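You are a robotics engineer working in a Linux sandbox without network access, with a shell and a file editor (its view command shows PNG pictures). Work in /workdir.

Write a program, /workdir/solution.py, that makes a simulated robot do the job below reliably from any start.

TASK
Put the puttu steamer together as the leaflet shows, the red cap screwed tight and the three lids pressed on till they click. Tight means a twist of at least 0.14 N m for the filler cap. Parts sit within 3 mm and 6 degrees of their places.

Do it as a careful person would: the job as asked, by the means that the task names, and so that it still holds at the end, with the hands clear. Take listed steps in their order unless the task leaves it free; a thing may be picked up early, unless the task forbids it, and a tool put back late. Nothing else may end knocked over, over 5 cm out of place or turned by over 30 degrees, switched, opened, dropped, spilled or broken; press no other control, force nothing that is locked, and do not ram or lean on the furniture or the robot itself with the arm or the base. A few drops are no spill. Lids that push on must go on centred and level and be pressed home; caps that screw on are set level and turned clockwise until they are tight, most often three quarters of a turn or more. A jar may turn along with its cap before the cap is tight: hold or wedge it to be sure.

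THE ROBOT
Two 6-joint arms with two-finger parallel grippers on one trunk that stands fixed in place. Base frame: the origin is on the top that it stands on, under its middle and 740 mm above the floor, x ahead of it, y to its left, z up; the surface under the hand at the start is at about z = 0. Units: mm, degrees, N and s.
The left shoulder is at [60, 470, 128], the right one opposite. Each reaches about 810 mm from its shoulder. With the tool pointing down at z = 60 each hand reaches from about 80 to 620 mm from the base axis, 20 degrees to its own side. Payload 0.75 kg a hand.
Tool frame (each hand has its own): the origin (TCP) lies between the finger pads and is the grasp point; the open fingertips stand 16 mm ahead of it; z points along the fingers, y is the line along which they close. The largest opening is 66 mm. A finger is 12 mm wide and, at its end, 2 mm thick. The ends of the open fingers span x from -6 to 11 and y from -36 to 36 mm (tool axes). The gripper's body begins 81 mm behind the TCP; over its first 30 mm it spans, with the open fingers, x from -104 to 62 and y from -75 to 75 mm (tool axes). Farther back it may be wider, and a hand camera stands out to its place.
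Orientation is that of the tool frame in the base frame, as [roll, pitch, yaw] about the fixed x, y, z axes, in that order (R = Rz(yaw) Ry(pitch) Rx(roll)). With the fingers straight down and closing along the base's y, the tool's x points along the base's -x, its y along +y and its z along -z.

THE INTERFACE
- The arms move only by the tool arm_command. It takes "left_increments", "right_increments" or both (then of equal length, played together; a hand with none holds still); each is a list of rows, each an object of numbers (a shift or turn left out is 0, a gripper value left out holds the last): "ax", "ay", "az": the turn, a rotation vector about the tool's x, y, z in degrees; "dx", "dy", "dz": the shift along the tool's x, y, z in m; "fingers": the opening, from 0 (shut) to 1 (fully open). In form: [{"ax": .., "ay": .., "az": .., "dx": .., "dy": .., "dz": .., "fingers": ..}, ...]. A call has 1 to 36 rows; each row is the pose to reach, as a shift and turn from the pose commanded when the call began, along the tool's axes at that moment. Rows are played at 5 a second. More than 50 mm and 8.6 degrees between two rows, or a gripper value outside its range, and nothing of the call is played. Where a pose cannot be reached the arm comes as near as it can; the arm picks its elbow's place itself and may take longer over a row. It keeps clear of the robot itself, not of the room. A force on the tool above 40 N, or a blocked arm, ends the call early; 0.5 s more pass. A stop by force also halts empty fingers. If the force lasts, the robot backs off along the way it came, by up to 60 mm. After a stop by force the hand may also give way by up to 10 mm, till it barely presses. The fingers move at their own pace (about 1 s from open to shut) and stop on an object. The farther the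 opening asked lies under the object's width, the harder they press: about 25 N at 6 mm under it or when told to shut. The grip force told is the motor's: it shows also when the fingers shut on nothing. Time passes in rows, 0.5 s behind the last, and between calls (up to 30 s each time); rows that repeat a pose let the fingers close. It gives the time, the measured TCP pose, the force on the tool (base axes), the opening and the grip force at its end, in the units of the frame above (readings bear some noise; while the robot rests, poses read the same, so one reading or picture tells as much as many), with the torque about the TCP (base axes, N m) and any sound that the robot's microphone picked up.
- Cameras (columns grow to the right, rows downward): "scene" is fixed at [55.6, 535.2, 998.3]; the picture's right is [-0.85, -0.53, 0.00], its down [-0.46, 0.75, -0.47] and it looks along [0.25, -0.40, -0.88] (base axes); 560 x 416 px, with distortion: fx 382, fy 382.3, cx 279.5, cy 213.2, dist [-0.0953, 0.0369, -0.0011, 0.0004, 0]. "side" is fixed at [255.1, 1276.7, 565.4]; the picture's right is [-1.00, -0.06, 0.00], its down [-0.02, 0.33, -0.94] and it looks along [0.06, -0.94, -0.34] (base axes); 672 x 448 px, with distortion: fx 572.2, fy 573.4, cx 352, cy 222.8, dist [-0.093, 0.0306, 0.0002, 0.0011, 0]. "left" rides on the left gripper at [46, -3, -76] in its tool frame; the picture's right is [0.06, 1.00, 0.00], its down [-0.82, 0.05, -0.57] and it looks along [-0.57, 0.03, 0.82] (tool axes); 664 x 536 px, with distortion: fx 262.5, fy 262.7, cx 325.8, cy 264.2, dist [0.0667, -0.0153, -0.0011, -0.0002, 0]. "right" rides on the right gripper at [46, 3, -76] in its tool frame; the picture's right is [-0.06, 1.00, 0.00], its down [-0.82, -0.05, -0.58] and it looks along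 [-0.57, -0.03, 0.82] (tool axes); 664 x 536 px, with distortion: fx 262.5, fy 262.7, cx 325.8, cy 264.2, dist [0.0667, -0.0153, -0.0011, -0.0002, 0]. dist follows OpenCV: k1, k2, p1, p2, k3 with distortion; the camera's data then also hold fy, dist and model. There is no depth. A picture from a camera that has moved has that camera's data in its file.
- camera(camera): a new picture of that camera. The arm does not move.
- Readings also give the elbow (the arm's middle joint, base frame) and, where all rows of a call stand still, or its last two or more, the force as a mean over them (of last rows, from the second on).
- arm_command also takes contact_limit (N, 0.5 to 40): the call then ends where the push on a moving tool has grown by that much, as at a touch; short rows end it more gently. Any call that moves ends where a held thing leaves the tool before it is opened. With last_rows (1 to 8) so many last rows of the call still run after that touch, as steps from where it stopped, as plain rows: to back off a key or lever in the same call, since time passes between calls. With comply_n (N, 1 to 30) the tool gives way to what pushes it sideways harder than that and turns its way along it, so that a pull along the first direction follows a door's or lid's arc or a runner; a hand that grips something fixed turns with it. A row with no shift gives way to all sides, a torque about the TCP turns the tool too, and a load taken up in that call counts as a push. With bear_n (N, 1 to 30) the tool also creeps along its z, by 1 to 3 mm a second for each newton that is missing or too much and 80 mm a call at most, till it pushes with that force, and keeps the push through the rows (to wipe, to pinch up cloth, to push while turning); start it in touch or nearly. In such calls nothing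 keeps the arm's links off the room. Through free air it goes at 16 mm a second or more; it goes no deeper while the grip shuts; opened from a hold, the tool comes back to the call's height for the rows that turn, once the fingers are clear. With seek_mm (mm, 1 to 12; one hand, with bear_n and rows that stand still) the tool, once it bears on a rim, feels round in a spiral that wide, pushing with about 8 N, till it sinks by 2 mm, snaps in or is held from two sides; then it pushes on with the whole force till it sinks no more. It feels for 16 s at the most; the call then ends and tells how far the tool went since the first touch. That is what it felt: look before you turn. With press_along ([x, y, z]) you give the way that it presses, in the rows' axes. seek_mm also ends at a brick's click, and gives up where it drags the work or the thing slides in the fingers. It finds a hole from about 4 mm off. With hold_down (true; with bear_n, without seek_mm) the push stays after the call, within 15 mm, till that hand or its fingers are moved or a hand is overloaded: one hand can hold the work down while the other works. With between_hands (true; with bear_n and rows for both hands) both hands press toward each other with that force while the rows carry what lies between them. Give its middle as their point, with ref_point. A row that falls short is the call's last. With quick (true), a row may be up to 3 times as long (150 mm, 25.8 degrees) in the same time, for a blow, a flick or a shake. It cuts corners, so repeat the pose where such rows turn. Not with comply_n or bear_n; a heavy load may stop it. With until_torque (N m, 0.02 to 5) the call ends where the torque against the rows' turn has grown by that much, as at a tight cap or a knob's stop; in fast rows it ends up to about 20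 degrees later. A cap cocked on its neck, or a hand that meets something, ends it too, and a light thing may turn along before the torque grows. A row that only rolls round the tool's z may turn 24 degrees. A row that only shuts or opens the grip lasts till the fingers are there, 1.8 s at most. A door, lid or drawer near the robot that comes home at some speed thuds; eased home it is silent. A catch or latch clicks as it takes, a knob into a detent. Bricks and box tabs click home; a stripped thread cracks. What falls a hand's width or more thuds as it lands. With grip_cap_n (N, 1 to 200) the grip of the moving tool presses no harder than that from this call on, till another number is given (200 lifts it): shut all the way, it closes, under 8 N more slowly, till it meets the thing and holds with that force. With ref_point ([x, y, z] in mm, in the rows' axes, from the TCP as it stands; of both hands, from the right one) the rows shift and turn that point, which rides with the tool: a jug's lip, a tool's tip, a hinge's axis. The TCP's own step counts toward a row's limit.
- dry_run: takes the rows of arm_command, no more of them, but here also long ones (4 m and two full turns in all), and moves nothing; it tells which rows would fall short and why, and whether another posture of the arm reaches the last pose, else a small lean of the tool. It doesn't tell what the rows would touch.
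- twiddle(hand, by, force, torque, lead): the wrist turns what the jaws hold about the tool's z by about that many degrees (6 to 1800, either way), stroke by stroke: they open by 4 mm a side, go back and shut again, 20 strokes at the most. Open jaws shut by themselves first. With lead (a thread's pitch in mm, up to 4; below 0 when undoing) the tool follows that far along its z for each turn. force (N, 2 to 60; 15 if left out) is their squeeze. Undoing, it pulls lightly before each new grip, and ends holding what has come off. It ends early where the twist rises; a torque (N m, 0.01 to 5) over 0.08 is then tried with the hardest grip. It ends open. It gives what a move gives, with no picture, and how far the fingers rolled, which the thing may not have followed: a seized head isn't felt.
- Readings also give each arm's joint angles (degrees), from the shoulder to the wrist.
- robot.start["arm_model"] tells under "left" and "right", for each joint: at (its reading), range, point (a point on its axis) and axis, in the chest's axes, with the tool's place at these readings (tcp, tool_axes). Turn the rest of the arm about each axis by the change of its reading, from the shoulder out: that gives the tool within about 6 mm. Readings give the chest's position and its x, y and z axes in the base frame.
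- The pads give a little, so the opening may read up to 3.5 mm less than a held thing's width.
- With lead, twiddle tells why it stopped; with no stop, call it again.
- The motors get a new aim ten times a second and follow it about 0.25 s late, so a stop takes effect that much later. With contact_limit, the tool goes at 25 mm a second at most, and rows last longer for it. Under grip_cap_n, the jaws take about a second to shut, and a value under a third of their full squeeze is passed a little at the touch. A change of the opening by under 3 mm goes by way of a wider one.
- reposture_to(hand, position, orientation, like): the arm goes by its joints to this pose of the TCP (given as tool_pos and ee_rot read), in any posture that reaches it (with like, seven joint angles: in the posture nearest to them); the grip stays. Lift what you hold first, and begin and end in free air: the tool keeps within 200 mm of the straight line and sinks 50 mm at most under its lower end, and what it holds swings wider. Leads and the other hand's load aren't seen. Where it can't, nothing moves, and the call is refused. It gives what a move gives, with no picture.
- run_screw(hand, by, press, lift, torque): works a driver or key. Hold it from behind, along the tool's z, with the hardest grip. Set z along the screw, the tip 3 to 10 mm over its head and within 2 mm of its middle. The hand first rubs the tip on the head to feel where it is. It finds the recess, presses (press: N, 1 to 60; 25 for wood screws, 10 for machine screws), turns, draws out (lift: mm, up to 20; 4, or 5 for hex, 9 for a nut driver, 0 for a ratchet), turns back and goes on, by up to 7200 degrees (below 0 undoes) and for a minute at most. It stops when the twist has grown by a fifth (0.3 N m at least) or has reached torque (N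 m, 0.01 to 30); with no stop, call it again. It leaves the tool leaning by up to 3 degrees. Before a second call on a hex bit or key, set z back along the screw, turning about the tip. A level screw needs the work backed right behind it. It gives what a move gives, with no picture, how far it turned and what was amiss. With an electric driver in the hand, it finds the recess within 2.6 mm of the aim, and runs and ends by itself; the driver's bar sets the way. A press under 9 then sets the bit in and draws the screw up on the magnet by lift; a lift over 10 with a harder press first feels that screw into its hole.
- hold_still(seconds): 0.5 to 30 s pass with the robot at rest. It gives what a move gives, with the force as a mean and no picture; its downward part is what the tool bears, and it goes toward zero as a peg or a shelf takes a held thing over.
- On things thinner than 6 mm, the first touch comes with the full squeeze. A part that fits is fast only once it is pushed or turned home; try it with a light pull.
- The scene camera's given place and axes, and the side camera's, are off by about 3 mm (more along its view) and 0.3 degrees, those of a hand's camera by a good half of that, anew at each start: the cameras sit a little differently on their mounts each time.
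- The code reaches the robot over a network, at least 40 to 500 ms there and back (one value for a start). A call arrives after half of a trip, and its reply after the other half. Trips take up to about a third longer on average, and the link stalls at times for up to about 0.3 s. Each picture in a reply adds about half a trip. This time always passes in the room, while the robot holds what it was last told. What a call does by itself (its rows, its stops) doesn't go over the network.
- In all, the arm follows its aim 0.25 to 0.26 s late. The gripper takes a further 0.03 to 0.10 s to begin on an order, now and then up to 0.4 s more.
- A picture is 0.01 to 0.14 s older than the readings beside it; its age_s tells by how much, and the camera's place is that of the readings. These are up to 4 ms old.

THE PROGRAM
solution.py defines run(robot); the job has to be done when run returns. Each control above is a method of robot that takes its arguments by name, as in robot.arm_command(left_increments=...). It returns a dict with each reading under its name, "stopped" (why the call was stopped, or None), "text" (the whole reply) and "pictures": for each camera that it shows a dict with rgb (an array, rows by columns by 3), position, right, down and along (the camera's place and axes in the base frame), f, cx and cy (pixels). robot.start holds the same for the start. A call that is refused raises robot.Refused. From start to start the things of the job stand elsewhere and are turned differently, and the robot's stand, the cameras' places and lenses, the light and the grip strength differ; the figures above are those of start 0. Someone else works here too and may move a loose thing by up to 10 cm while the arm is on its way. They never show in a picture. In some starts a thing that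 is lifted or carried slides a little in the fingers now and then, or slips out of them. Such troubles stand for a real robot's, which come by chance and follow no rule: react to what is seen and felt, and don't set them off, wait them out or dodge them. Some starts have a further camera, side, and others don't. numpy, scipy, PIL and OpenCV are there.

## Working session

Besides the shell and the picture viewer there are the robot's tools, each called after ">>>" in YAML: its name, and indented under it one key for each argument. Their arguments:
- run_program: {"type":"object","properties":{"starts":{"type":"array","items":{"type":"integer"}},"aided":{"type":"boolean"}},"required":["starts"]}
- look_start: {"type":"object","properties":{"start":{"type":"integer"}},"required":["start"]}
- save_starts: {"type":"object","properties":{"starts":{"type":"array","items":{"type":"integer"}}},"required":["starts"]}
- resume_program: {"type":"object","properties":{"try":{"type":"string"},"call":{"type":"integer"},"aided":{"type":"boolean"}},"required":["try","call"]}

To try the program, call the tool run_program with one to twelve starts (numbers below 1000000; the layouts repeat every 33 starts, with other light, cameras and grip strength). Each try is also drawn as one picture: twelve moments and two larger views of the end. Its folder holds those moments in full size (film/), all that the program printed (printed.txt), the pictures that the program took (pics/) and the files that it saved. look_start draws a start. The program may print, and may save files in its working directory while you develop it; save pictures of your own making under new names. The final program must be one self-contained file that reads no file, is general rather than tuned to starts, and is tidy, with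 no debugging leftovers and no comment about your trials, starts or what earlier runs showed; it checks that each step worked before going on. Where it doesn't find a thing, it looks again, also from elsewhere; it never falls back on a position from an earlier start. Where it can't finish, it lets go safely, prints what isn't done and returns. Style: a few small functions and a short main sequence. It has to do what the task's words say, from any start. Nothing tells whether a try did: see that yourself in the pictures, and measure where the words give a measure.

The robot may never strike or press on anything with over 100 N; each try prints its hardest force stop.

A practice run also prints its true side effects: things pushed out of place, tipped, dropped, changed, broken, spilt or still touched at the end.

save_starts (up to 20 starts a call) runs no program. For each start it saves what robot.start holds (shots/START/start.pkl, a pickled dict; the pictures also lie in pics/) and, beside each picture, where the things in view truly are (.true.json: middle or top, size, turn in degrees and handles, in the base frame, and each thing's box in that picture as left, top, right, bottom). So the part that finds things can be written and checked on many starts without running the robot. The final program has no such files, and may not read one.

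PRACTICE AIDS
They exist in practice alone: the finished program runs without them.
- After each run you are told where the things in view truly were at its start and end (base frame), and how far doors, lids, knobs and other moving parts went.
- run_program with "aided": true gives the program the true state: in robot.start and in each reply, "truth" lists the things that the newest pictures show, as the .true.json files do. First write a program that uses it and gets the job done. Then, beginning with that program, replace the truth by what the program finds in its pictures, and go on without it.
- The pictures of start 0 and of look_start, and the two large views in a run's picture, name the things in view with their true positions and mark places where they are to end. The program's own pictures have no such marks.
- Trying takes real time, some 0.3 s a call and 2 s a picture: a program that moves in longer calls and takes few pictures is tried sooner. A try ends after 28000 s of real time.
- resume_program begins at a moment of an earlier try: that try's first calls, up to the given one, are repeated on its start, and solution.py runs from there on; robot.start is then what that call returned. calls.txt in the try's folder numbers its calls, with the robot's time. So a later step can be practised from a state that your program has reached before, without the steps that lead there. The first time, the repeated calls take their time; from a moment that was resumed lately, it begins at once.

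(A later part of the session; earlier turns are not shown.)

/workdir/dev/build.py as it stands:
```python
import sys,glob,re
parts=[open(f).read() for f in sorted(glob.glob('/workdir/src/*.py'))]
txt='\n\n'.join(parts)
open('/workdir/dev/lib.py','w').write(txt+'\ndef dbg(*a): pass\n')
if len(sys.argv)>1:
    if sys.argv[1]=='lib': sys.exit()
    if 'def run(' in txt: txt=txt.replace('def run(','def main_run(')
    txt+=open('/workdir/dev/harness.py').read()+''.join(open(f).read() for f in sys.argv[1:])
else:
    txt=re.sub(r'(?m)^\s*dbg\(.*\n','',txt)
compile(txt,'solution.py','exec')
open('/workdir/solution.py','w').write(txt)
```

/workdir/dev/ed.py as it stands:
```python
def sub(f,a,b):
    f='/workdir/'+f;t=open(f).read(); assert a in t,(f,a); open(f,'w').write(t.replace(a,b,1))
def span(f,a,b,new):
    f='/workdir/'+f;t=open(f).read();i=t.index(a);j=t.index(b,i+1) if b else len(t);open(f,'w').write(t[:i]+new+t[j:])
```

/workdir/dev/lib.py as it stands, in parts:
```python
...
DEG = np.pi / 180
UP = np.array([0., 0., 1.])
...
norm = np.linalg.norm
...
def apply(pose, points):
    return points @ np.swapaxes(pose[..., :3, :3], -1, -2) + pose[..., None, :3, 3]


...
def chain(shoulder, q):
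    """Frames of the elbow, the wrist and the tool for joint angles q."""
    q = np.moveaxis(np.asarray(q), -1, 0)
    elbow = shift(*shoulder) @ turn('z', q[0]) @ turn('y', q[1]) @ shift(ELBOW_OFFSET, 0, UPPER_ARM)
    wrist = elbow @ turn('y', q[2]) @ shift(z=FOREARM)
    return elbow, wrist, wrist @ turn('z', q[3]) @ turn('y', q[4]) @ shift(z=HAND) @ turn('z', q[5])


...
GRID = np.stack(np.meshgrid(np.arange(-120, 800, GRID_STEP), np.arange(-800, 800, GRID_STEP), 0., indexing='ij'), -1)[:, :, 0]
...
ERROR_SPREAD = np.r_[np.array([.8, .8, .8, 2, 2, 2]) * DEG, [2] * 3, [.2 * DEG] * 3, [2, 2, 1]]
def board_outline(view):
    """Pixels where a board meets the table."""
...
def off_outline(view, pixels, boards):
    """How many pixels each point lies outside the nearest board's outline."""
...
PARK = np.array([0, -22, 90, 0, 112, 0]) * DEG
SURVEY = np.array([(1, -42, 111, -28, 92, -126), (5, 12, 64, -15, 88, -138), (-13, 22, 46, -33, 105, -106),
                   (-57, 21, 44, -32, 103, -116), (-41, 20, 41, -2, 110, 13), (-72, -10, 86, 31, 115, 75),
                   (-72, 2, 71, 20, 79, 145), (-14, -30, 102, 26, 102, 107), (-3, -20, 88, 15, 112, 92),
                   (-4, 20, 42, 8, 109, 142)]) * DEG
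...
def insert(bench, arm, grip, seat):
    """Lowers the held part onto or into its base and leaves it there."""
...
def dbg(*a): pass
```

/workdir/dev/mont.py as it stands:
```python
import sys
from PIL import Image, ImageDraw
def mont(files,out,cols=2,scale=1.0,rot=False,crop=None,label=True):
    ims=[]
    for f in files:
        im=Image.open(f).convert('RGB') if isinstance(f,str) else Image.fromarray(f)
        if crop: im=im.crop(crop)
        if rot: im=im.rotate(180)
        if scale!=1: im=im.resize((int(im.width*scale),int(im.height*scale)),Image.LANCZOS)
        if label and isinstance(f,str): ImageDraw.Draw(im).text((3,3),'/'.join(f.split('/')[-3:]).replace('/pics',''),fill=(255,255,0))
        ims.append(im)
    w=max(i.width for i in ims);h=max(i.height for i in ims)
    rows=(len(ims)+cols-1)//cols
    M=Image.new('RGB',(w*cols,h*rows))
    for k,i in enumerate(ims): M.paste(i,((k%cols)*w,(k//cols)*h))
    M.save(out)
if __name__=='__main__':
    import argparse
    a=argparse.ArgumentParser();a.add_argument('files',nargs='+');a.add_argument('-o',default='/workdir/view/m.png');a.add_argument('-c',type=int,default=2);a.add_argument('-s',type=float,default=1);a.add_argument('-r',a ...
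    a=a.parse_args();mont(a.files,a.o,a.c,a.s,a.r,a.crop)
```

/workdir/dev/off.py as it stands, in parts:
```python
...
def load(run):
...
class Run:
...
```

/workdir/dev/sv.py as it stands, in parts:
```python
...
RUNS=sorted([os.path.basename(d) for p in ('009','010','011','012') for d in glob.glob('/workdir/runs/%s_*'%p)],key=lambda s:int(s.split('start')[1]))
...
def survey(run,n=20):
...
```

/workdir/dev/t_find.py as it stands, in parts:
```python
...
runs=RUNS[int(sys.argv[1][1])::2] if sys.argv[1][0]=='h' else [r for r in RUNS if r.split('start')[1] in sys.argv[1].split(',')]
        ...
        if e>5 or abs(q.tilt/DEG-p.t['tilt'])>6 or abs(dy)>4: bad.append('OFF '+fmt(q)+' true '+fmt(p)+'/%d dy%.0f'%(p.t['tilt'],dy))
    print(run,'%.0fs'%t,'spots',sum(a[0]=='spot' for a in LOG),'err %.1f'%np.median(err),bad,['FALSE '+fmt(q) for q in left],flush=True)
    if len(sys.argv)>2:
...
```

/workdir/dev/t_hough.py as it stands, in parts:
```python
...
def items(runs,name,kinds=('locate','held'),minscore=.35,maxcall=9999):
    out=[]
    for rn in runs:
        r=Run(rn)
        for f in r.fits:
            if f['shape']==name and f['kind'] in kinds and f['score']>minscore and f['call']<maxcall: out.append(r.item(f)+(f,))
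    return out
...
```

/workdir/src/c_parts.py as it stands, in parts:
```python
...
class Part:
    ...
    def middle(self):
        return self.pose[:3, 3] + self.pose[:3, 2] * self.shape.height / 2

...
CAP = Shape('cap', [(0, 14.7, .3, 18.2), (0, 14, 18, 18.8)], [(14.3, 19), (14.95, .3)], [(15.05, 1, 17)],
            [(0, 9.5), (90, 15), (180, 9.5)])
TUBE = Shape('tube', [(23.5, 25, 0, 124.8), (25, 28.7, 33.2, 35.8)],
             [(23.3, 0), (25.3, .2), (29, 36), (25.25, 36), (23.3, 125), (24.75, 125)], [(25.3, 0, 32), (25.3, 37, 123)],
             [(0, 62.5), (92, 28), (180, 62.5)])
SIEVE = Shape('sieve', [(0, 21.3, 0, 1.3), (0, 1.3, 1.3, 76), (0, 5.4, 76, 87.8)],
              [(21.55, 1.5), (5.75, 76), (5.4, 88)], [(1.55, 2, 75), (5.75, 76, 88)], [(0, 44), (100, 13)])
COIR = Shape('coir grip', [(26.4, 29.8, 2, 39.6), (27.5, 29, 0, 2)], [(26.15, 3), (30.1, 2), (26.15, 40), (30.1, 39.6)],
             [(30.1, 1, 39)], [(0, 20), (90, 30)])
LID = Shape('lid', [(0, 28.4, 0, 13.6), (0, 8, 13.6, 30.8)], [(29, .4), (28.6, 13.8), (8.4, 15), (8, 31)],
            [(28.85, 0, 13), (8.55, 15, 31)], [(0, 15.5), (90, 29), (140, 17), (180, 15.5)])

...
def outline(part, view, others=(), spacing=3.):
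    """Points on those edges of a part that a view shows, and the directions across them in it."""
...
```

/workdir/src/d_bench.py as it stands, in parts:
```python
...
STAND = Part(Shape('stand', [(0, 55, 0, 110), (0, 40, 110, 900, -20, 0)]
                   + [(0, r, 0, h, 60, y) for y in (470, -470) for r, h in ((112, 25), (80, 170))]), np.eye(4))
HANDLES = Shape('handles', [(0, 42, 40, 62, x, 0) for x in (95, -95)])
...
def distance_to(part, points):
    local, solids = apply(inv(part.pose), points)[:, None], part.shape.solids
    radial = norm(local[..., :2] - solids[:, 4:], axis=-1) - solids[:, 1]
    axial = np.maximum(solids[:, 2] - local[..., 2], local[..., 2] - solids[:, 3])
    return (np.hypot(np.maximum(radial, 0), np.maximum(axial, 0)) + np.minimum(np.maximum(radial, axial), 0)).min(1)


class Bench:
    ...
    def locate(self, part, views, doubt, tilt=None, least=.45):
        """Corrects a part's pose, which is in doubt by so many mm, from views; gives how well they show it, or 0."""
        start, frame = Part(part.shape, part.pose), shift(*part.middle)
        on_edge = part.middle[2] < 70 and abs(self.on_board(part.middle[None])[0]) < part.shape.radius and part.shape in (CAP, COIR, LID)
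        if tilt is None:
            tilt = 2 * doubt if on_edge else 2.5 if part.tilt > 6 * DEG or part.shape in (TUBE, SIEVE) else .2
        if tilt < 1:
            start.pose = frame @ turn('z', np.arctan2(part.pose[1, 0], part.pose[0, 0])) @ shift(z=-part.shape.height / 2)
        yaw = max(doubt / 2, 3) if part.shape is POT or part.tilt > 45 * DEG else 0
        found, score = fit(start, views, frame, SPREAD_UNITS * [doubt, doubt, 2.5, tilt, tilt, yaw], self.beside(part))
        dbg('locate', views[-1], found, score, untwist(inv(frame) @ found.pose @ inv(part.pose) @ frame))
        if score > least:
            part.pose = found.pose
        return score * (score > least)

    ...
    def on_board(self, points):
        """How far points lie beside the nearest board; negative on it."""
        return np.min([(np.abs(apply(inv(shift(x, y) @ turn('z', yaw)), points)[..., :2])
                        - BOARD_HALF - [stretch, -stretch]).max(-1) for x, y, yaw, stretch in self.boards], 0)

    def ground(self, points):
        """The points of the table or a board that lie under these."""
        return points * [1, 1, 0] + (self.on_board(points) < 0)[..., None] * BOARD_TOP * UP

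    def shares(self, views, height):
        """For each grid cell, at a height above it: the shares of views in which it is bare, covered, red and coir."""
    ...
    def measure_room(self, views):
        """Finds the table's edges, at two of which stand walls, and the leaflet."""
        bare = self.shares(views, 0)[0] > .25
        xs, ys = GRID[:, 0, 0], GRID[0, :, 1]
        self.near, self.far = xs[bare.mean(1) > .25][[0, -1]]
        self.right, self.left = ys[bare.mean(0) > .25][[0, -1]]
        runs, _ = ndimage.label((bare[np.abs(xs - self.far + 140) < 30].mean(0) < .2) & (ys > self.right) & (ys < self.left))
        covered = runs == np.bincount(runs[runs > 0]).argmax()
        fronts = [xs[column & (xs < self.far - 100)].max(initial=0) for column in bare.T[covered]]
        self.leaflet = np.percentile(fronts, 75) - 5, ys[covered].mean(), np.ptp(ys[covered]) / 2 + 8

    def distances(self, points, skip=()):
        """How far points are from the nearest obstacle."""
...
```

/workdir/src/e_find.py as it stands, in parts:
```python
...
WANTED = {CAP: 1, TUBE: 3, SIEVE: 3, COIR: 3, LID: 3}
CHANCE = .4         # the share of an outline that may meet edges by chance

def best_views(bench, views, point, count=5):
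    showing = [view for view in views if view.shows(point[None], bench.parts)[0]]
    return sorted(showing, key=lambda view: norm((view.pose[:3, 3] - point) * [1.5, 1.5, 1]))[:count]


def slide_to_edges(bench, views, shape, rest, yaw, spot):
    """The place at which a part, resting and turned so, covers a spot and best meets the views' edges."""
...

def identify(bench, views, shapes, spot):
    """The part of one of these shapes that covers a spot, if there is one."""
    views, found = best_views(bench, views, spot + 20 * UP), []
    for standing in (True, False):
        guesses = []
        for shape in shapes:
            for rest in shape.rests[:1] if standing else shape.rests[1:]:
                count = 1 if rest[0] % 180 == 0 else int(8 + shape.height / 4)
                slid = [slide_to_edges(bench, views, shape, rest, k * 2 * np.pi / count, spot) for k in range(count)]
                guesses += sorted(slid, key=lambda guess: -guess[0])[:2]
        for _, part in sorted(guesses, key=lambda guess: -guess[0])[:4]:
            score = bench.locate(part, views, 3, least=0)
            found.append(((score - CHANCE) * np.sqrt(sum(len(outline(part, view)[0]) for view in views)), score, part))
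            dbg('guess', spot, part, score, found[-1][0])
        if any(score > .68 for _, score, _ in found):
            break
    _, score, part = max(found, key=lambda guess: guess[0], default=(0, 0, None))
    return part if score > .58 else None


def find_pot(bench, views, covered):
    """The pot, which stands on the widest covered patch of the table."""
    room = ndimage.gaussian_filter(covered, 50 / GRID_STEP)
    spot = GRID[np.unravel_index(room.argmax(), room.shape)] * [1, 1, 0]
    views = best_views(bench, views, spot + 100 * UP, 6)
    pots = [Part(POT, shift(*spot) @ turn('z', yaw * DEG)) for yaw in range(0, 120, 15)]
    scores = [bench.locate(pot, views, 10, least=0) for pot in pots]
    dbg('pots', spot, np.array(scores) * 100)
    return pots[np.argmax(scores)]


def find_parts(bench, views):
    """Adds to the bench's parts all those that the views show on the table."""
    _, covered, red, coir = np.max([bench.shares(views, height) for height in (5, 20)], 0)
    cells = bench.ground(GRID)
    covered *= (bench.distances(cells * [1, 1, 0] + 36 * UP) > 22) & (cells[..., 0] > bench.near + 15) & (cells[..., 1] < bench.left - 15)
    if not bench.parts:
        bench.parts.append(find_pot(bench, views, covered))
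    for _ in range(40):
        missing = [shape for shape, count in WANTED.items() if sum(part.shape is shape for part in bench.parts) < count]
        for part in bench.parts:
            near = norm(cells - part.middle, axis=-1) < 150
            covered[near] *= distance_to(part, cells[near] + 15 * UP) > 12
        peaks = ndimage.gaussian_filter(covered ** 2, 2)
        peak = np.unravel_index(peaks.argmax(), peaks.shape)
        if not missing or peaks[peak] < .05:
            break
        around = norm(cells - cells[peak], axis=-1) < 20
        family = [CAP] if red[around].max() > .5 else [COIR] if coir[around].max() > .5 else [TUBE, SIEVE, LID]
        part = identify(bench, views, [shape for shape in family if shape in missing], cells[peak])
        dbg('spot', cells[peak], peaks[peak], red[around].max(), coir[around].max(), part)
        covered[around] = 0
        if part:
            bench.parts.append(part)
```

View /workdir/view/a.png

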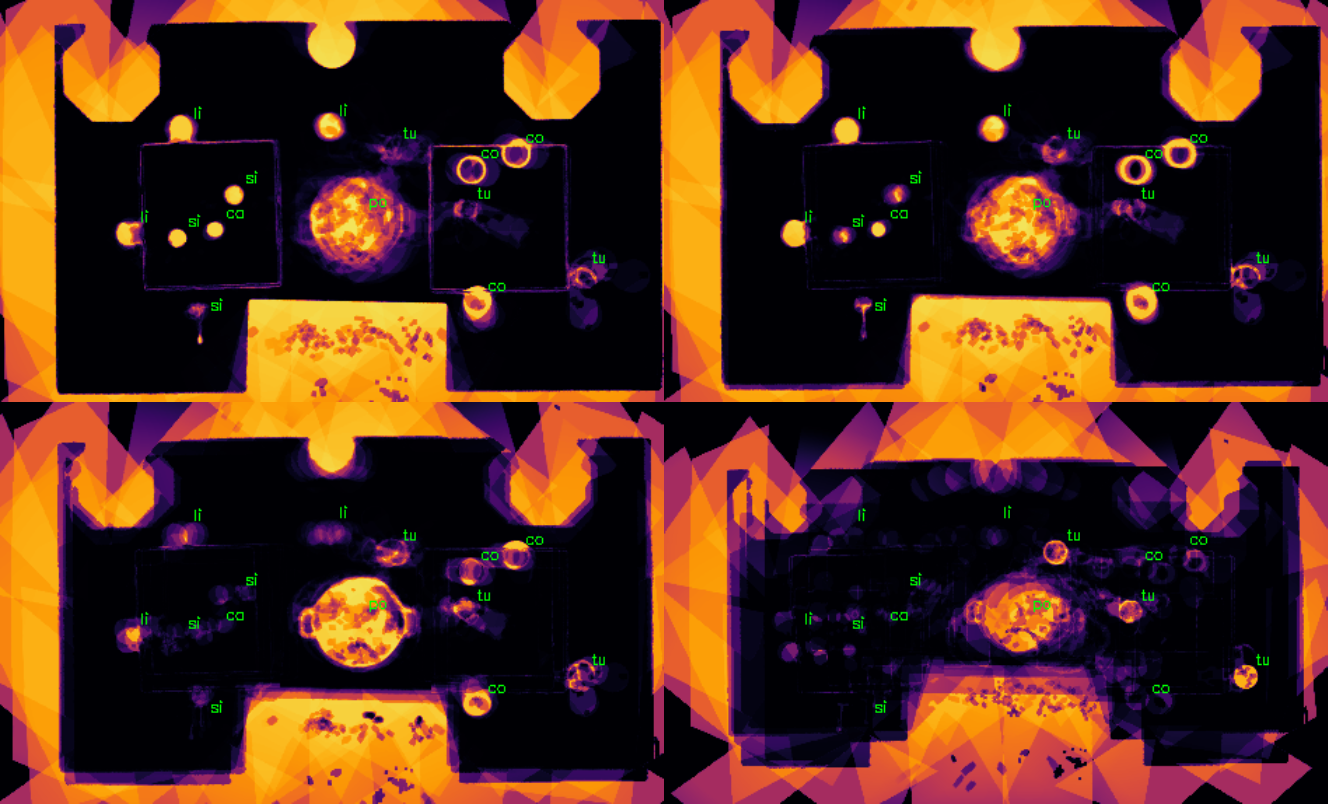

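```bash
cd /workdir; python3 - <<'E'
import sys;sys.path.insert(0,'dev')
from ed import *
sub('src/c_parts.py',"[(0, 9.5), (90, 15)","[(0, 9.5), (30, 15), (90, 15)")
sub('src/c_parts.py',"[(0, 20), (90, 30)]","[(0, 20), (17, 27.5), (90, 30)]")
sub('src/c_parts.py',"[(0, 15.5), (90, 29)","[(0, 15.5), (17, 23), (90, 29)")
span('src/d_bench.py',"        on_edge =","        if tilt < 1","""        if tilt is None:
            tilt = min(1.5 * doubt, 5) if part.tilt > 6 * DEG else 2 if part.shape in (TUBE, SIEVE) else .2
""")
span('src/d_bench.py',"        runs, _ =","        fronts =","""        runs, _ = ndimage.label((bare[np.abs(xs - self.far + 100) < 90].mean(0) < .4) & (ys > self.right) & (ys < self.left))
        covered = runs == np.bincount(runs[runs > 0]).argmax()
""")
sub('src/d_bench.py',"        fronts = [xs[column & (xs < self.far - 100)]","        fronts = [xs[column & (xs < self.far - 185)]")
sub('src/d_bench.py',"[(0, r, 0, h, 60, y) for y in (470, -470) for r, h in ((112, 25), (80, 170))]","[(0, r, 0, h, x, y) for y in (470, -470) for x, r, h in ((60, 112, 25), (60, 80, 170), (-50, 85, 40))]")
span('src/e_find.py','def identify','def find_pot','''def identify(bench, views, shapes, spot):
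    """How surely a part of one of these shapes covers a spot, and that part."""
    views, found = best_views(bench, views, spot + 20 * UP), [(0, 0, None)]
    tipped = 45 if abs(bench.on_board(spot[None])[0]) < 70 else 0
    for least, most in ((0, tipped), (46, 180)) if views else ():
        guesses = []
        for shape, rest in [(shape, rest) for shape in shapes for rest in shape.rests if least <= rest[0] <= most]:
            count = 1 if rest[0] % 180 == 0 else int(8 + shape.height / 4)
            slid = [slide_to_edges(bench, views, shape, rest, k * 2 * np.pi / count, spot) for k in range(count)]
            guesses += sorted(slid, key=lambda guess: -guess[0])[:2]
        for _, part in sorted(guesses, key=lambda guess: -guess[0])[:4]:
            score = bench.locate(part, views, 3, least=0)
            size = sum(len(outline(part, view)[0]) for view in views)
            found.append(((score - CHANCE - .02 * (part.tilt > 6 * DEG)) * np.sqrt(size), score, part))
            dbg('guess', spot, part, score, found[-1][0])
        if any(score > SURE for _, score, _ in found):
            break
    return max(found, key=lambda guess: guess[0])[1:]


''')
sub('src/e_find.py','CHANCE = .4         # the share of an outline that may meet edges by chance','CHANCE, LIKELY, SURE = .4, .56, .68     # shares of an outline that meet edges')
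span('src/e_find.py','def find_parts',None,'''def find_parts(bench, views):
    """Adds to the bench's parts all those that the views show on the table."""
    _, covered, red, coir = np.max([bench.shares(views, height) for height in (5, 20)], 0)
    covered = np.maximum(covered, np.minimum(bench.shares(views, TUBE.height)[1], 2.5 * covered))
    cells = bench.ground(GRID)
    covered *= (bench.distances(GRID + 36 * UP) > 22) & (GRID[..., 0] > bench.near + 15) & (GRID[..., 1] < bench.left - 15)
    if not bench.parts:
        bench.parts.append(find_pot(bench, views, covered))
    scores = {}
    for _ in range(45):
        for part in bench.parts + [Part(HANDLES, bench.parts[0].pose)]:
            near = (norm(cells - part.middle, axis=-1) < 190) & (covered > 0)
            covered[near] *= np.min([distance_to(part, cells[near] + z * UP) for z in (3, 20, 50)], 0) > 12
        sure = [part.shape for part in bench.parts if scores.get(part, 1) > SURE]
        missing = [shape for shape, count in WANTED.items() if sure.count(shape) < count]
        peaks = ndimage.gaussian_filter(covered ** 2, 2)
        peak = np.unravel_index(peaks.argmax(), peaks.shape)
        if not missing or peaks[peak] < .04:
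            break
        around = norm(cells - cells[peak], axis=-1) < 20
        family = [CAP] if red[around].max() > .6 else [COIR] if coir[around].max() > .7 else [TUBE, SIEVE, LID]
        score, part = identify(bench, views, [shape for shape in family if shape in missing], cells[peak])
        dbg('spot', cells[peak], peaks[peak], red[around].max(), coir[around].max(), part, score)
        covered[around] = 0
        if score > LIKELY and all(distance_to(other, part.middle[None])[0] > 5 for other in bench.parts):
            scores[part] = score
            bench.parts.append(part)
    for part in sorted(scores, key=scores.get):
        if sum(other.shape is part.shape for other in bench.parts) > WANTED[part.shape]:
            bench.parts.remove(part)
''')
E
python3 dev/build.py lib; cd dev; sed -i "s/'err %.1f'%np.median(err),/'err %.1f'%np.median(err),'low',sorted([round(float(a[-1]),2) for a in LOG if a[0]=='spot' and a[-2] in b.parts])[:3],'hi',max([round(float(a[-1]),2) for a in LOG if a[0]=='spot' and a[-2] not in b.parts]+[0]),/" t_find.py; python3 t_find.py h0 > /tmp/a0 2>&1 & cd /workdir/dev; python3 t_find.py h1 > /tmp/a1 2>&1; wait; cat /tmp/a0 /tmp/a1 | cut -c1-400
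```

```text
009_start0 25s spots 13 err 1.1 low [0.74, 0.77, 0.77] hi 0 [] []
009_start2 35s spots 21 err 0.8 low [0.7, 0.79, 0.8] hi 0.5 [] []
009_start4 29s spots 15 err 1.1 low [0.71, 0.83, 0.83] hi 0.44 [] []
012_start6 22s spots 13 err 1.1 low [0.75, 0.76, 0.76] hi 0 [] []
011_start8 109s spots 45 err 1.4 low [0.67, 0.72, 0.8] hi 0.67 [] []
010_start10 31s spots 15 err 1.1 low [0.78, 0.79, 0.81] hi 0.47 [] []
012_start12 110s spots 45 err 1.5 low [0.68, 0.73, 0.8] hi 0.73 [] []
012_start14 22s spots 13 err 1.0 low [0.75, 0.76, 0.81] hi 0 [] []
012_start16 50s spots 28 err 1.3 low [0.8, 0.8, 0.82] hi 0.55 [] []
012_start18 20s spots 16 err 1.1 low [0.76, 0.78, 0.8] hi 0.45 [] []
010_start1 25s spots 14 err 1.2 low [0.76, 0.83, 0.83] hi 0.0 [] []
009_start3 28s spots 13 err 1.1 low [0.75, 0.77, 0.78] hi 0 [] []
012_start5 21s spots 13 err 1.0 low [0.8, 0.8, 0.8] hi 0 [] []
012_start7 97s spots 45 err 2.3 low [0.63, 0.64, 0.68] hi 0.5 [] []
012_start9 22s spots 13 err 1.3 low [0.74, 0.79, 0.83] hi 0 [] []
012_start11 108s spots 45 err 1.5 low [0.67, 0.74, 0.76] hi 0.59 [] []
012_start13 24s spots 14 err 1.4 low [0.73, 0.75, 0.77] hi 0.0 [] []
012_start15 34s spots 19 err 1.5 low [0.7, 0.7, 0.71] hi 0.52 [] []
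012_start17 36s spots 29 err 0.7 low [0.71, 0.73, 0.73] hi 0.77 [] []
010_start32 19s spots 13 err 0.9 low [0.8, 0.81, 0.82] hi 0 [] []
```

```bash
cd /workdir/dev; (python3 t_find.py 12,17 v | grep spot | awk '$NF>0.55' | cut -c1-100 | awk 'NR>9' > /tmp/a0) & python3 t_find.py 7,11 v | grep spot | awk '$NF>0.55' | cut -c1-100; wait; cat /tmp/a0; python3 - <<'E'
from sv import *
for r in ('012_start7','012_start5'):
    b,V,P=survey(r);print(b.boards);print([a.errors/ERROR_SPREAD for a in b.arms])
    print([round(float(np.median(np.abs(off_outline(v,board_outline(v),b.boards)))),2) for v in V])
E
```

```text
012_start7 93s spots 45 err 2.3 low [0.62, 0.64, 0.68] hi 0.48 [] []
   spot [ 225. -116.    0.] 0.94 0.94 0.00 cap@[ 226. -117.   10.] t0 0.95
   spot [ 240. -254.   12.] 0.94 0.00 0.00 lid@[ 243. -256.   28.] t2 0.86
   spot [ 378. -374.   12.] 0.94 0.00 0.00 lid@[ 377. -375.   28.] t0 0.85
   spot [ 357. -239.   12.] 0.93 0.00 0.00 sieve@[ 356. -240.   58.] t1 0.95
   spot [ 282. -383.   12.] 0.92 0.00 0.00 sieve@[ 281. -383.   58.] t0 0.90
   spot [ 357. -518.    0.] 0.91 0.00 0.00 sieve@[ 357. -517.   45.] t0 0.92
   spot [ 549. -353.    0.] 0.91 0.00 0.09 lid@[ 549. -354.   22.] t13 0.82
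   spot [519. 376.  12.] 0.90 0.00 0.92 coir grip@[538. 379.  27.] t16 0.76
   spot [207. 178.   0.] 0.87 0.00 0.95 coir grip@[227. 191.  33.] t0 0.78
   spot [336. 349.  12.] 0.76 0.04 0.97 coir grip@[354. 333.  32.] t0 0.91
   spot [246.  61.   0.] 0.67 0.00 0.00 tube@[227.  56.  61.] t1 0.64
   spot [501. 286.  12.] 0.66 0.00 0.41 tube@[512. 301.  76.] t1 0.62
   spot [426. 148.  12.] 0.63 0.00 0.33 tube@[438. 165.  74.] t0 0.68
012_start11 59s spots 45 err 1.5 low [0.66, 0.72, 0.75] hi 0.56 [] []
   spot [ 117. -224.    0.] 0.94 0.00 0.00 lid@[ 107. -227.   16.] t0 0.81
   spot [ 282. -467.   12.] 0.93 0.00 0.00 lid@[ 278. -472.   28.] t0 0.92
   spot [ 135. -338.    0.] 0.93 0.00 0.00 sieve@[ 134. -340.   46.] t1 0.85
   spot [ 252. -320.   12.] 0.92 0.00 0.00 sieve@[ 251. -321.   58.] t0 0.87
   spot [573. 187.   0.] 0.92 0.00 0.00 tube@[604. 194.  28.] t91 0.66
   spot [ 399. -479.   12.] 0.91 0.00 0.12 lid@[ 405. -484.   29.] t3 0.84
   spot [ 363. -575.    0.] 0.90 0.95 0.00 cap@[ 362. -574.   11.] t0 0.97
   spot [ 441. -572.    0.] 0.89 0.00 0.00 sieve@[ 440. -574.   47.] t0 0.85
   spot [234. 352.  12.] 0.88 0.00 0.96 coir grip@[235. 376.  28.] t15 0.82
   spot [228. 256.  12.] 0.78 0.00 0.97 coir grip@[231. 283.  33.] t2 0.91
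   spot [444. 313.  12.] 0.75 0.12 0.97 coir grip@[419. 306.  32.] t0 0.88
   spot [405. 103.  12.] 0.49 0.00 0.11 tube@[397. 122.  74.] t1 0.75
   spot [168. 193.  12.] 0.48 0.00 0.09 tube@[165. 172.  74.] t1 0.72
   spot [660. 154.   0.] 0.35 0.00 0.00 tube@[608. 194.  24.] t85 0.56
   spot [597. 151.   0.] 0.35 0.00 0.00 tube@[605. 188.  27.] t91 0.56
   spot [417. 391.   0.] 0.86 0.00 0.95 coir grip@[421. 417.  21.] t1 0.86
   spot [204. 268.   0.] 0.83 0.00 0.86 coir grip@[219. 251.  32.] t1 0.85
   spot [282. 154.  12.] 0.83 0.02 0.98 coir grip@[272. 129.  32.] t0 0.92
   spot [291. 325.  12.] 0.65 0.00 0.36 tube@[298. 310.  76.] t1 0.81
   spot [360.  97.  12.] 0.65 0.00 0.33 tube@[366. 119.  75.] t1 0.69
012_start17 41s spots 29 err 0.7 low [0.71, 0.73, 0.75] hi 0.82 [] []
   spot [ 372. -431.    0.] 0.94 0.00 0.00 lid@[ 372. -426.   16.] t0 0.81
   spot [ 423. -245.   12.] 0.94 0.00 0.00 lid@[ 421. -248.   28.] t0 0.83
   spot [ 267. -377.   12.] 0.93 0.00 0.00 lid@[ 266. -379.   30.] t4 0.84
   spot [ 63. 130.   0.] 0.93 0.00 0.00 tube@[ 56. 110.  28.] t91 0.79
   spot [174.  58.   0.] 0.91 0.00 0.98 coir grip@[170.  35.  20.] t0 0.82
   spot [ 477. -389.   12.] 0.90 0.96 0.00 cap@[ 477. -386.   23.] t0 0.87
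   spot [453. 517.   0.] 0.87 0.00 0.12 tube@[453. 531.  63.] t0 0.81
   spot [360. 517.   0.] 0.84 0.00 0.19 tube@[359. 533.  63.] t0 0.78
   spot [210. 304.  12.] 0.80 0.00 0.97 coir grip@[226. 328.  32.] t0 0.89
   spot [441. 367.  12.] 0.77 0.26 0.97 coir grip@[416. 359.  32.] t0 0.93
   spot [ 651. -227.    0.] 0.63 0.00 0.00 sieve@[ 616. -230.   15.] t98 0.75
   spot [ 573. -329.    0.] 0.61 0.00 0.00 sieve@[ 606. -327.   14.] t98 0.71
   spot [ 12. 124.   0.] 0.58 0.00 0.00 sieve@[28. 98. 13.] t102 0.57
   spot [-6. 97.  0.] 0.47 0.00 0.00 sieve@[30. 99. 15.] t101 0.82
   spot [ 174. -173.    0.] 0.31 0.00 0.00 sieve@[ 141. -174.   13.] t103 0.73
[[ 366.57  262.26    1.59   -5.16]
 [ 371.69 -349.95    1.56   -4.98]]
[array([ 2.34, -0.44,  0.94, -0.97,  0.86, -2.11, -0.  ,  0.87, -0.96,  0.27,  0.16, -0.14,  0.67,  0.59,  1.89]), array([ 2.08, -0.09, -0.04, -0.94, -1.55, -0.3 ,  0.45,  0.67,  0.53,  0.14,  0.76,  0.45, -0.67, -0.59, -0.27])]
[0.34, 0.3, 0.34, 0.33, 0.5, 0.27, 0.33, 0.3, 0.38, 0.38, 0.19, 0.25, 0.28, 0.12, 0.25, 0.2, 0.22, 0.31, 0.24, 0.19]
[[ 376.02 -344.22    1.57   -4.92]
 [ 369.03  270.7     1.55   -4.95]]
[array([-1.36,  0.02, -0.38,  1.97, -0.03, -0.62,  0.96,  0.28, -0.11,  0.75, -0.19, -0.31, -0.12, -0.45, -0.1 ]), array([ 0.57,  0.28, -0.08, -0.44, -0.67, -0.52,  0.77,  0.76, -0.91,  0.34, -0.16, -0.25,  0.12,  0.45,  1.03])]
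[0.26, 0.29, 0.16, 0.18, 0.1, 0.16, 0.17, 0.29, 0.32, 0.37, 0.15, 0.1, 0.16, 0.22, 0.23, 0.21, 0.13, 0.18, 0.19, 0.18]
```

```bash
cd /workdir/dev; python3 - <<'E'
from sv import *
for r in RUNS:
    log=pickle.load(open('/workdir/runs/'+r+'/log.pkl','rb'));s=log[0][2];E,B=pickle.load(open('/workdir/runs/'+r+'/cal.pkl','rb'))
    T={t['name']:t['centre'] for e in log if e[0]!='note' for t in e[2].get('truth') or [] if 'board' in t['name']}
    tb=np.array(sorted([c[:2] for c in T.values()],key=lambda c:c[1]));mb=B[np.argsort(B[:,1])][:,:2]
    print(r,s['chest position'],s['chest axes'][0],s['arm_model']['left']['point'][1],(mb-tb).round(1).tolist(),np.round([E[0][0]/DEG,E[1][0]/DEG],1))
E
```

```text
009_start0 [0.0, 0.1, 128.0] [1.0, 0.0004, 0.0] [60.0, 470.0, 0.0] [[-4.0, -1.7], [-0.8, -0.6]] [-1.6 -0.8]Traceback (most recent call last):
  File "<stdin>", line 6, in <module>
ValueError: operands could not be broadcast together with shapes (2,2) (3,2) 
```

```bash
cd /workdir/dev; python3 - <<'E'
from sv import *
for r in RUNS:
    log=pickle.load(open('/workdir/runs/'+r+'/log.pkl','rb'));s=log[0][2];E,B=pickle.load(open('/workdir/runs/'+r+'/cal.pkl','rb'))
    T={t['name']:t['centre'] for e in log if e[0]!='note' for t in e[2].get('truth') or [] if t['name'] in('tube board','sieve board')}
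    tb=np.array(sorted([c[:2] for c in T.values()],key=lambda c:c[1]));mb=B[np.argsort(B[:,1])][:,:2]
    print(r,s['chest position'],s['chest axes'][0],s['arm_model']['left']['point'][1],(mb-tb).round(1).tolist(),np.round([E[0][0]/DEG,E[1][0]/DEG],1))
print({t['name'] for e in log if e[0]!='note' for t in e[2].get('truth') or []})
E
```

```text
009_start0 [0.0, 0.1, 128.0] [1.0, 0.0004, 0.0] [60.0, 470.0, 0.0] [[-4.0, -1.7], [-0.8, -0.6]] [-1.6 -0.8]
010_start1 [0.0, -0.1, 128.0] [1.0, 0.0004, 0.0] [60.0, 470.0, 0.0] [[-3.2, -3.0], [2.0, -2.3]] [ 0.3 -0.7]
009_start2 [-0.1, 0.0, 127.8] [1.0, 0.0, 0.0] [60.0, 470.0, 0.0] [[5.2, 0.8], [2.7, 1.1]] [ 1.5 -0. ]
009_start3 [0.2, 0.0, 128.1] [1.0, 0.0004, 0.0] [60.0, 470.0, 0.0] [[-2.0, 0.9], [-2.9, 2.6]] [-0.8 -0.3]
009_start4 [-0.0, -0.0, 128.1] [1.0, 0.0, 0.0] [60.0, 470.0, 0.0] [[-1.7, 1.6], [-0.8, 2.3]] [-1.  -0.6]
012_start5 [-0.1, 0.0, 128.2] [1.0, 0.0, 0.0] [60.0, 470.0, 0.0] [[4.0, 0.8], [2.0, 1.7]] [-1.1  0.5]
012_start6 [-0.0, -0.1, 127.9] [1.0, 0.0004, 0.0] [60.0, 470.0, 0.0] [[1.7, -1.7], [2.1, -0.3]] [0.4 0.9]
012_start7 [-0.1, 0.0, 128.2] [1.0, 0.0, 0.0] [60.0, 470.0, 0.0] [[6.7, 4.0], [-5.4, 7.3]] [1.9 1.7]
011_start8 [0.0, -0.1, 128.0] [1.0, 0.0, 0.0] [60.0, 470.0, 0.0] [[0.7, 0.2], [1.0, 1.0]] [ 0.2 -1.2]
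012_start9 [0.2, -0.1, 127.9] [1.0, 0.0004, 0.0] [60.0, 470.0, 0.0] [[0.9, 3.1], [-8.8, 3.3]] [0.8 1.1]
010_start10 [-0.1, -0.1, 127.9] [1.0, 0.0004, 0.0] [60.0, 470.0, 0.0] [[4.0, -1.6], [2.3, -0.6]] [ 1.9 -0.2]
012_start11 [0.1, -0.1, 127.8] [1.0, 0.0, 0.0] [60.0, 470.0, 0.0] [[-4.8, -1.4], [-7.0, 0.8]] [ 0.9 -0. ]
012_start12 [0.0, -0.0, 128.0] [1.0, 0.0, 0.0] [60.0, 470.0, 0.0] [[0.9, -1.4], [2.4, 0.0]] [-0.2 -1.5]
012_start13 [0.1, -0.0, 128.1] [1.0, 0.0004, 0.0] [60.0, 470.0, 0.0] [[7.8, 0.6], [3.8, 2.6]] [0.5 0.2]
012_start14 [-0.0, -0.0, 128.1] [1.0, 0.0, 0.0] [60.0, 470.0, 0.0] [[3.8, 0.6], [2.3, 2.0]] [ 0.7 -0.4]
012_start15 [0.0, 0.0, 127.9] [1.0, 0.0, 0.0] [60.0, 470.0, 0.0] [[0.2, -0.2], [-4.5, 1.1]] [0.3 2.2]
012_start16 [-0.0, 0.2, 127.9] [1.0, 0.0, 0.0] [60.0, 470.0, 0.0] [[2.8, -2.3], [8.5, -1.1]] [-1.7  0.1]
012_start17 [0.0, 0.2, 127.9] [1.0, 0.0004, 0.0] [60.0, 470.0, 0.0] [[4.9, -0.0], [1.4, 1.1]] [0.9 1. ]
012_start18 [0.1, -0.1, 128.0] [1.0, 0.0, 0.0] [60.0, 470.0, 0.0] [[10.3, 3.1], [3.1, 4.2]] [ 1.5 -0.1]
010_start32 [0.1, -0.1, 128.0] [1.0, 0.0004, 0.0] [60.0, 470.0, 0.0] [[0.5, 1.7], [-0.9, 2.5]] [-1.3 -0.1]
{'steamer leaflet', 'filler cap', 'tube board', 'coir grip', 'vented lid', 'puttu tube', 'stemmed sieve', 'sieve board', 'puttu steamer'}
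```

```bash
cd /workdir/dev; python3 - <<'E'
from off import *
import glob
T=chain((60,470,128),SURVEY)[2];print(T[:,:3,3].round(),chain((60,470,128),PARK)[2][:3,3])
way=np.concatenate([np.linspace(a,b,20) for a,b in zip([PARK,*SURVEY],[*SURVEY,PARK])]);T=chain((60,470,128),way)[2]
print('min z',T[:,2,3].min(),'tube tip',apply(T,np.array([[0,0,105.]]))[:,0].min(0),apply(T,np.array([[0,0,105.]]))[:,0].max(0))
for r in ('011_start1','011_start2','011_start0'):
    R=Run(r);S={}
    for f in R.fits:
        if f['kind']=='held': S.setdefault(f['shape'],[]).append(f['score'])
    print({k:np.percentile(v,[0,50]).round(2).tolist() for k,v in S.items()})
R=Run('011_start1')
for i in range(66,72):
    n,k,x=R.calls[i]
    if n!='camera': print(i,len(k['right_increments']),x['right_ft_torque'])
R=Run('011_start0');print(R.calls[130][2]['stopped'],R.calls[130][2]['left_opening'],R.calls[98][2]['stopped'])
E
grep -h 'result\|pressed\|down\|EVENT\|entered\|==' ../runs/011_start1/dbg.txt | tail -42 | cut -c1-110
```

```text
[[242. 379. 331.]
 [528. 459. 296.]
 [483. 264. 327.]
 [226.  25. 345.]
 [397. 168. 338.]
 [227. 258. 335.]
 [262.  65. 348.]
 [276. 504. 331.]
 [291. 506. 349.]
 [515. 465. 335.]] [281.03 470.   341.16]
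min z 296.2638158101708 tube tip [189.12 -17.69 198.8 ] [558.23 546.1  261.66]
{'cap': [0.7, 0.75], 'tube': [0.76, 0.83], 'sieve': [0.84, 0.88], 'coir grip': [0.76, 0.85], 'lid': [0.66, 0.75]}
{'cap': [1.0, 1.0], 'tube': [0.68, 0.83], 'sieve': [0.66, 0.73]}
{'cap': [0.87, 0.92], 'tube': [0.85, 0.85]}
66 2 [0.0, 0.03, -0.05]
67 7 [0.05, -0.1, -0.03]
68 21 [-0.11, 0.03, -0.05]
69 20 [0.01, -0.06, -0.09]
71 5 [0.03, -0.08, -0.05]
stopped in row 9 (left hand): the held thing left the tool; the commanded pose is now the measured one 0.0 stopped in row 31 (right hand): the torque grew by the amount asked; the commanded pose is now the measured one
199 424s == sieve [ 483.7 -528.7   56. ] right 20.00 92.25 1.67 False
218 462s entered [  1.8  -0.6 113.3] [6.7 9.9 5.1]
220 465s down [ 1.1 -1.1 58.3] [6.3 9.1 2.5]
225 471s result [ 2.2 -0.6 19.1] 0.96
225 471s == sieve [ 336.4 -561.4   44. ] right 20.00 92.25 1.76 False
243 504s entered [ -0.6   1.2 113.9] [8.3 8.  4.2]
245 507s down [-0.8  1.  57.3] [7.7 7.3 3.3]
250 514s result [-2.1 -0.3 17.7] 1.22
250 514s == sieve [ 329.2 -472.4   56. ] right 10.00 92.28 1.22 False
268 544s entered [ -0.6  -0.5 114.2] [5.2 6.4 4. ]
270 547s down [ 0.  -0.8 58.1] [5.8 7.  2.7]
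275 554s result [ 1.4 -2.3 17.3] 2.11
275 554s == coir grip [178.7  49.   20. ] right 10.00 30.34 0.81 False
294 588s entered [  0.7  -0.  113.4] [ 8.1 11.1  3.8]
296 592s down [ 0.7 -0.2 53.6] [2.8 3.  2.5]
301 598s result [ 0.5  0.5 32. ] 2.14
301 598s == coir grip [266.2 213.2  32. ] right 40.00 30.20 3.07 False
321 638s entered [  0.4  -0.4 113.5] [0.1 0.9 2.8]
323 642s down [ 1.9 -0.  35.2] [0.1 0.4 7.1]
328 649s result [ 2.1 -0.  34.4] 1.27
328 649s == coir grip [389.7 382.2  20. ] left 30.00 30.45 2.13 False
348 688s entered [  0.5   0.3 106. ] [  6.5 -12.6   3.4]
350 692s down [ 0.3  3.  35.6] [ 2.1 -4.2  6.9]
355 699s result [ 1.   3.2 33.7] 0.24
355 699s == lid [ 413.6 -425.1   28. ] right 10.00 34.28 0.33 False
376 738s entered [  0.1   0.1 114.5] [ 5.9 10.3  3.3]
378 740s EVENT heard: snap
378 740s pressed [  2.3  -0.6 113.4] [1.3 3.2 3.9]
378 740s down [  2.3  -0.6 113.4] [1.3 3.2 3.9]
383 747s result [  0.3  -0.3 113. ] 1.03
383 747s == lid [ 198.4 -220.2   16. ] right 10.00 34.28 0.39 False
402 780s entered [  1.6   0.3 118.7] [6.6 7.  4. ]
404 782s EVENT heard: snap
404 782s pressed [  5.1   0.6 113.5] [2.1 3.  3.7]
404 782s down [  5.1   0.6 113.5] [2.1 3.  3.7]
409 789s result [  0.   -0.2 112.9] 0.26
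409 789s == lid [ 214.8 -397.3   28. ] right 0.00 34.00 0.86 False
428 822s entered [  0.4   0.3 116.5] [5.9 8.8 5.7]
430 824s EVENT heard: snap
430 824s pressed [ -0.9   0.4 115.8] [ 0.1 -1.1  3.7]
430 824s down [ -0.9   0.4 115.8] [ 0.1 -1.1  3.7]
435 830s result [ -0.5   0.3 115.2] 1.49
```

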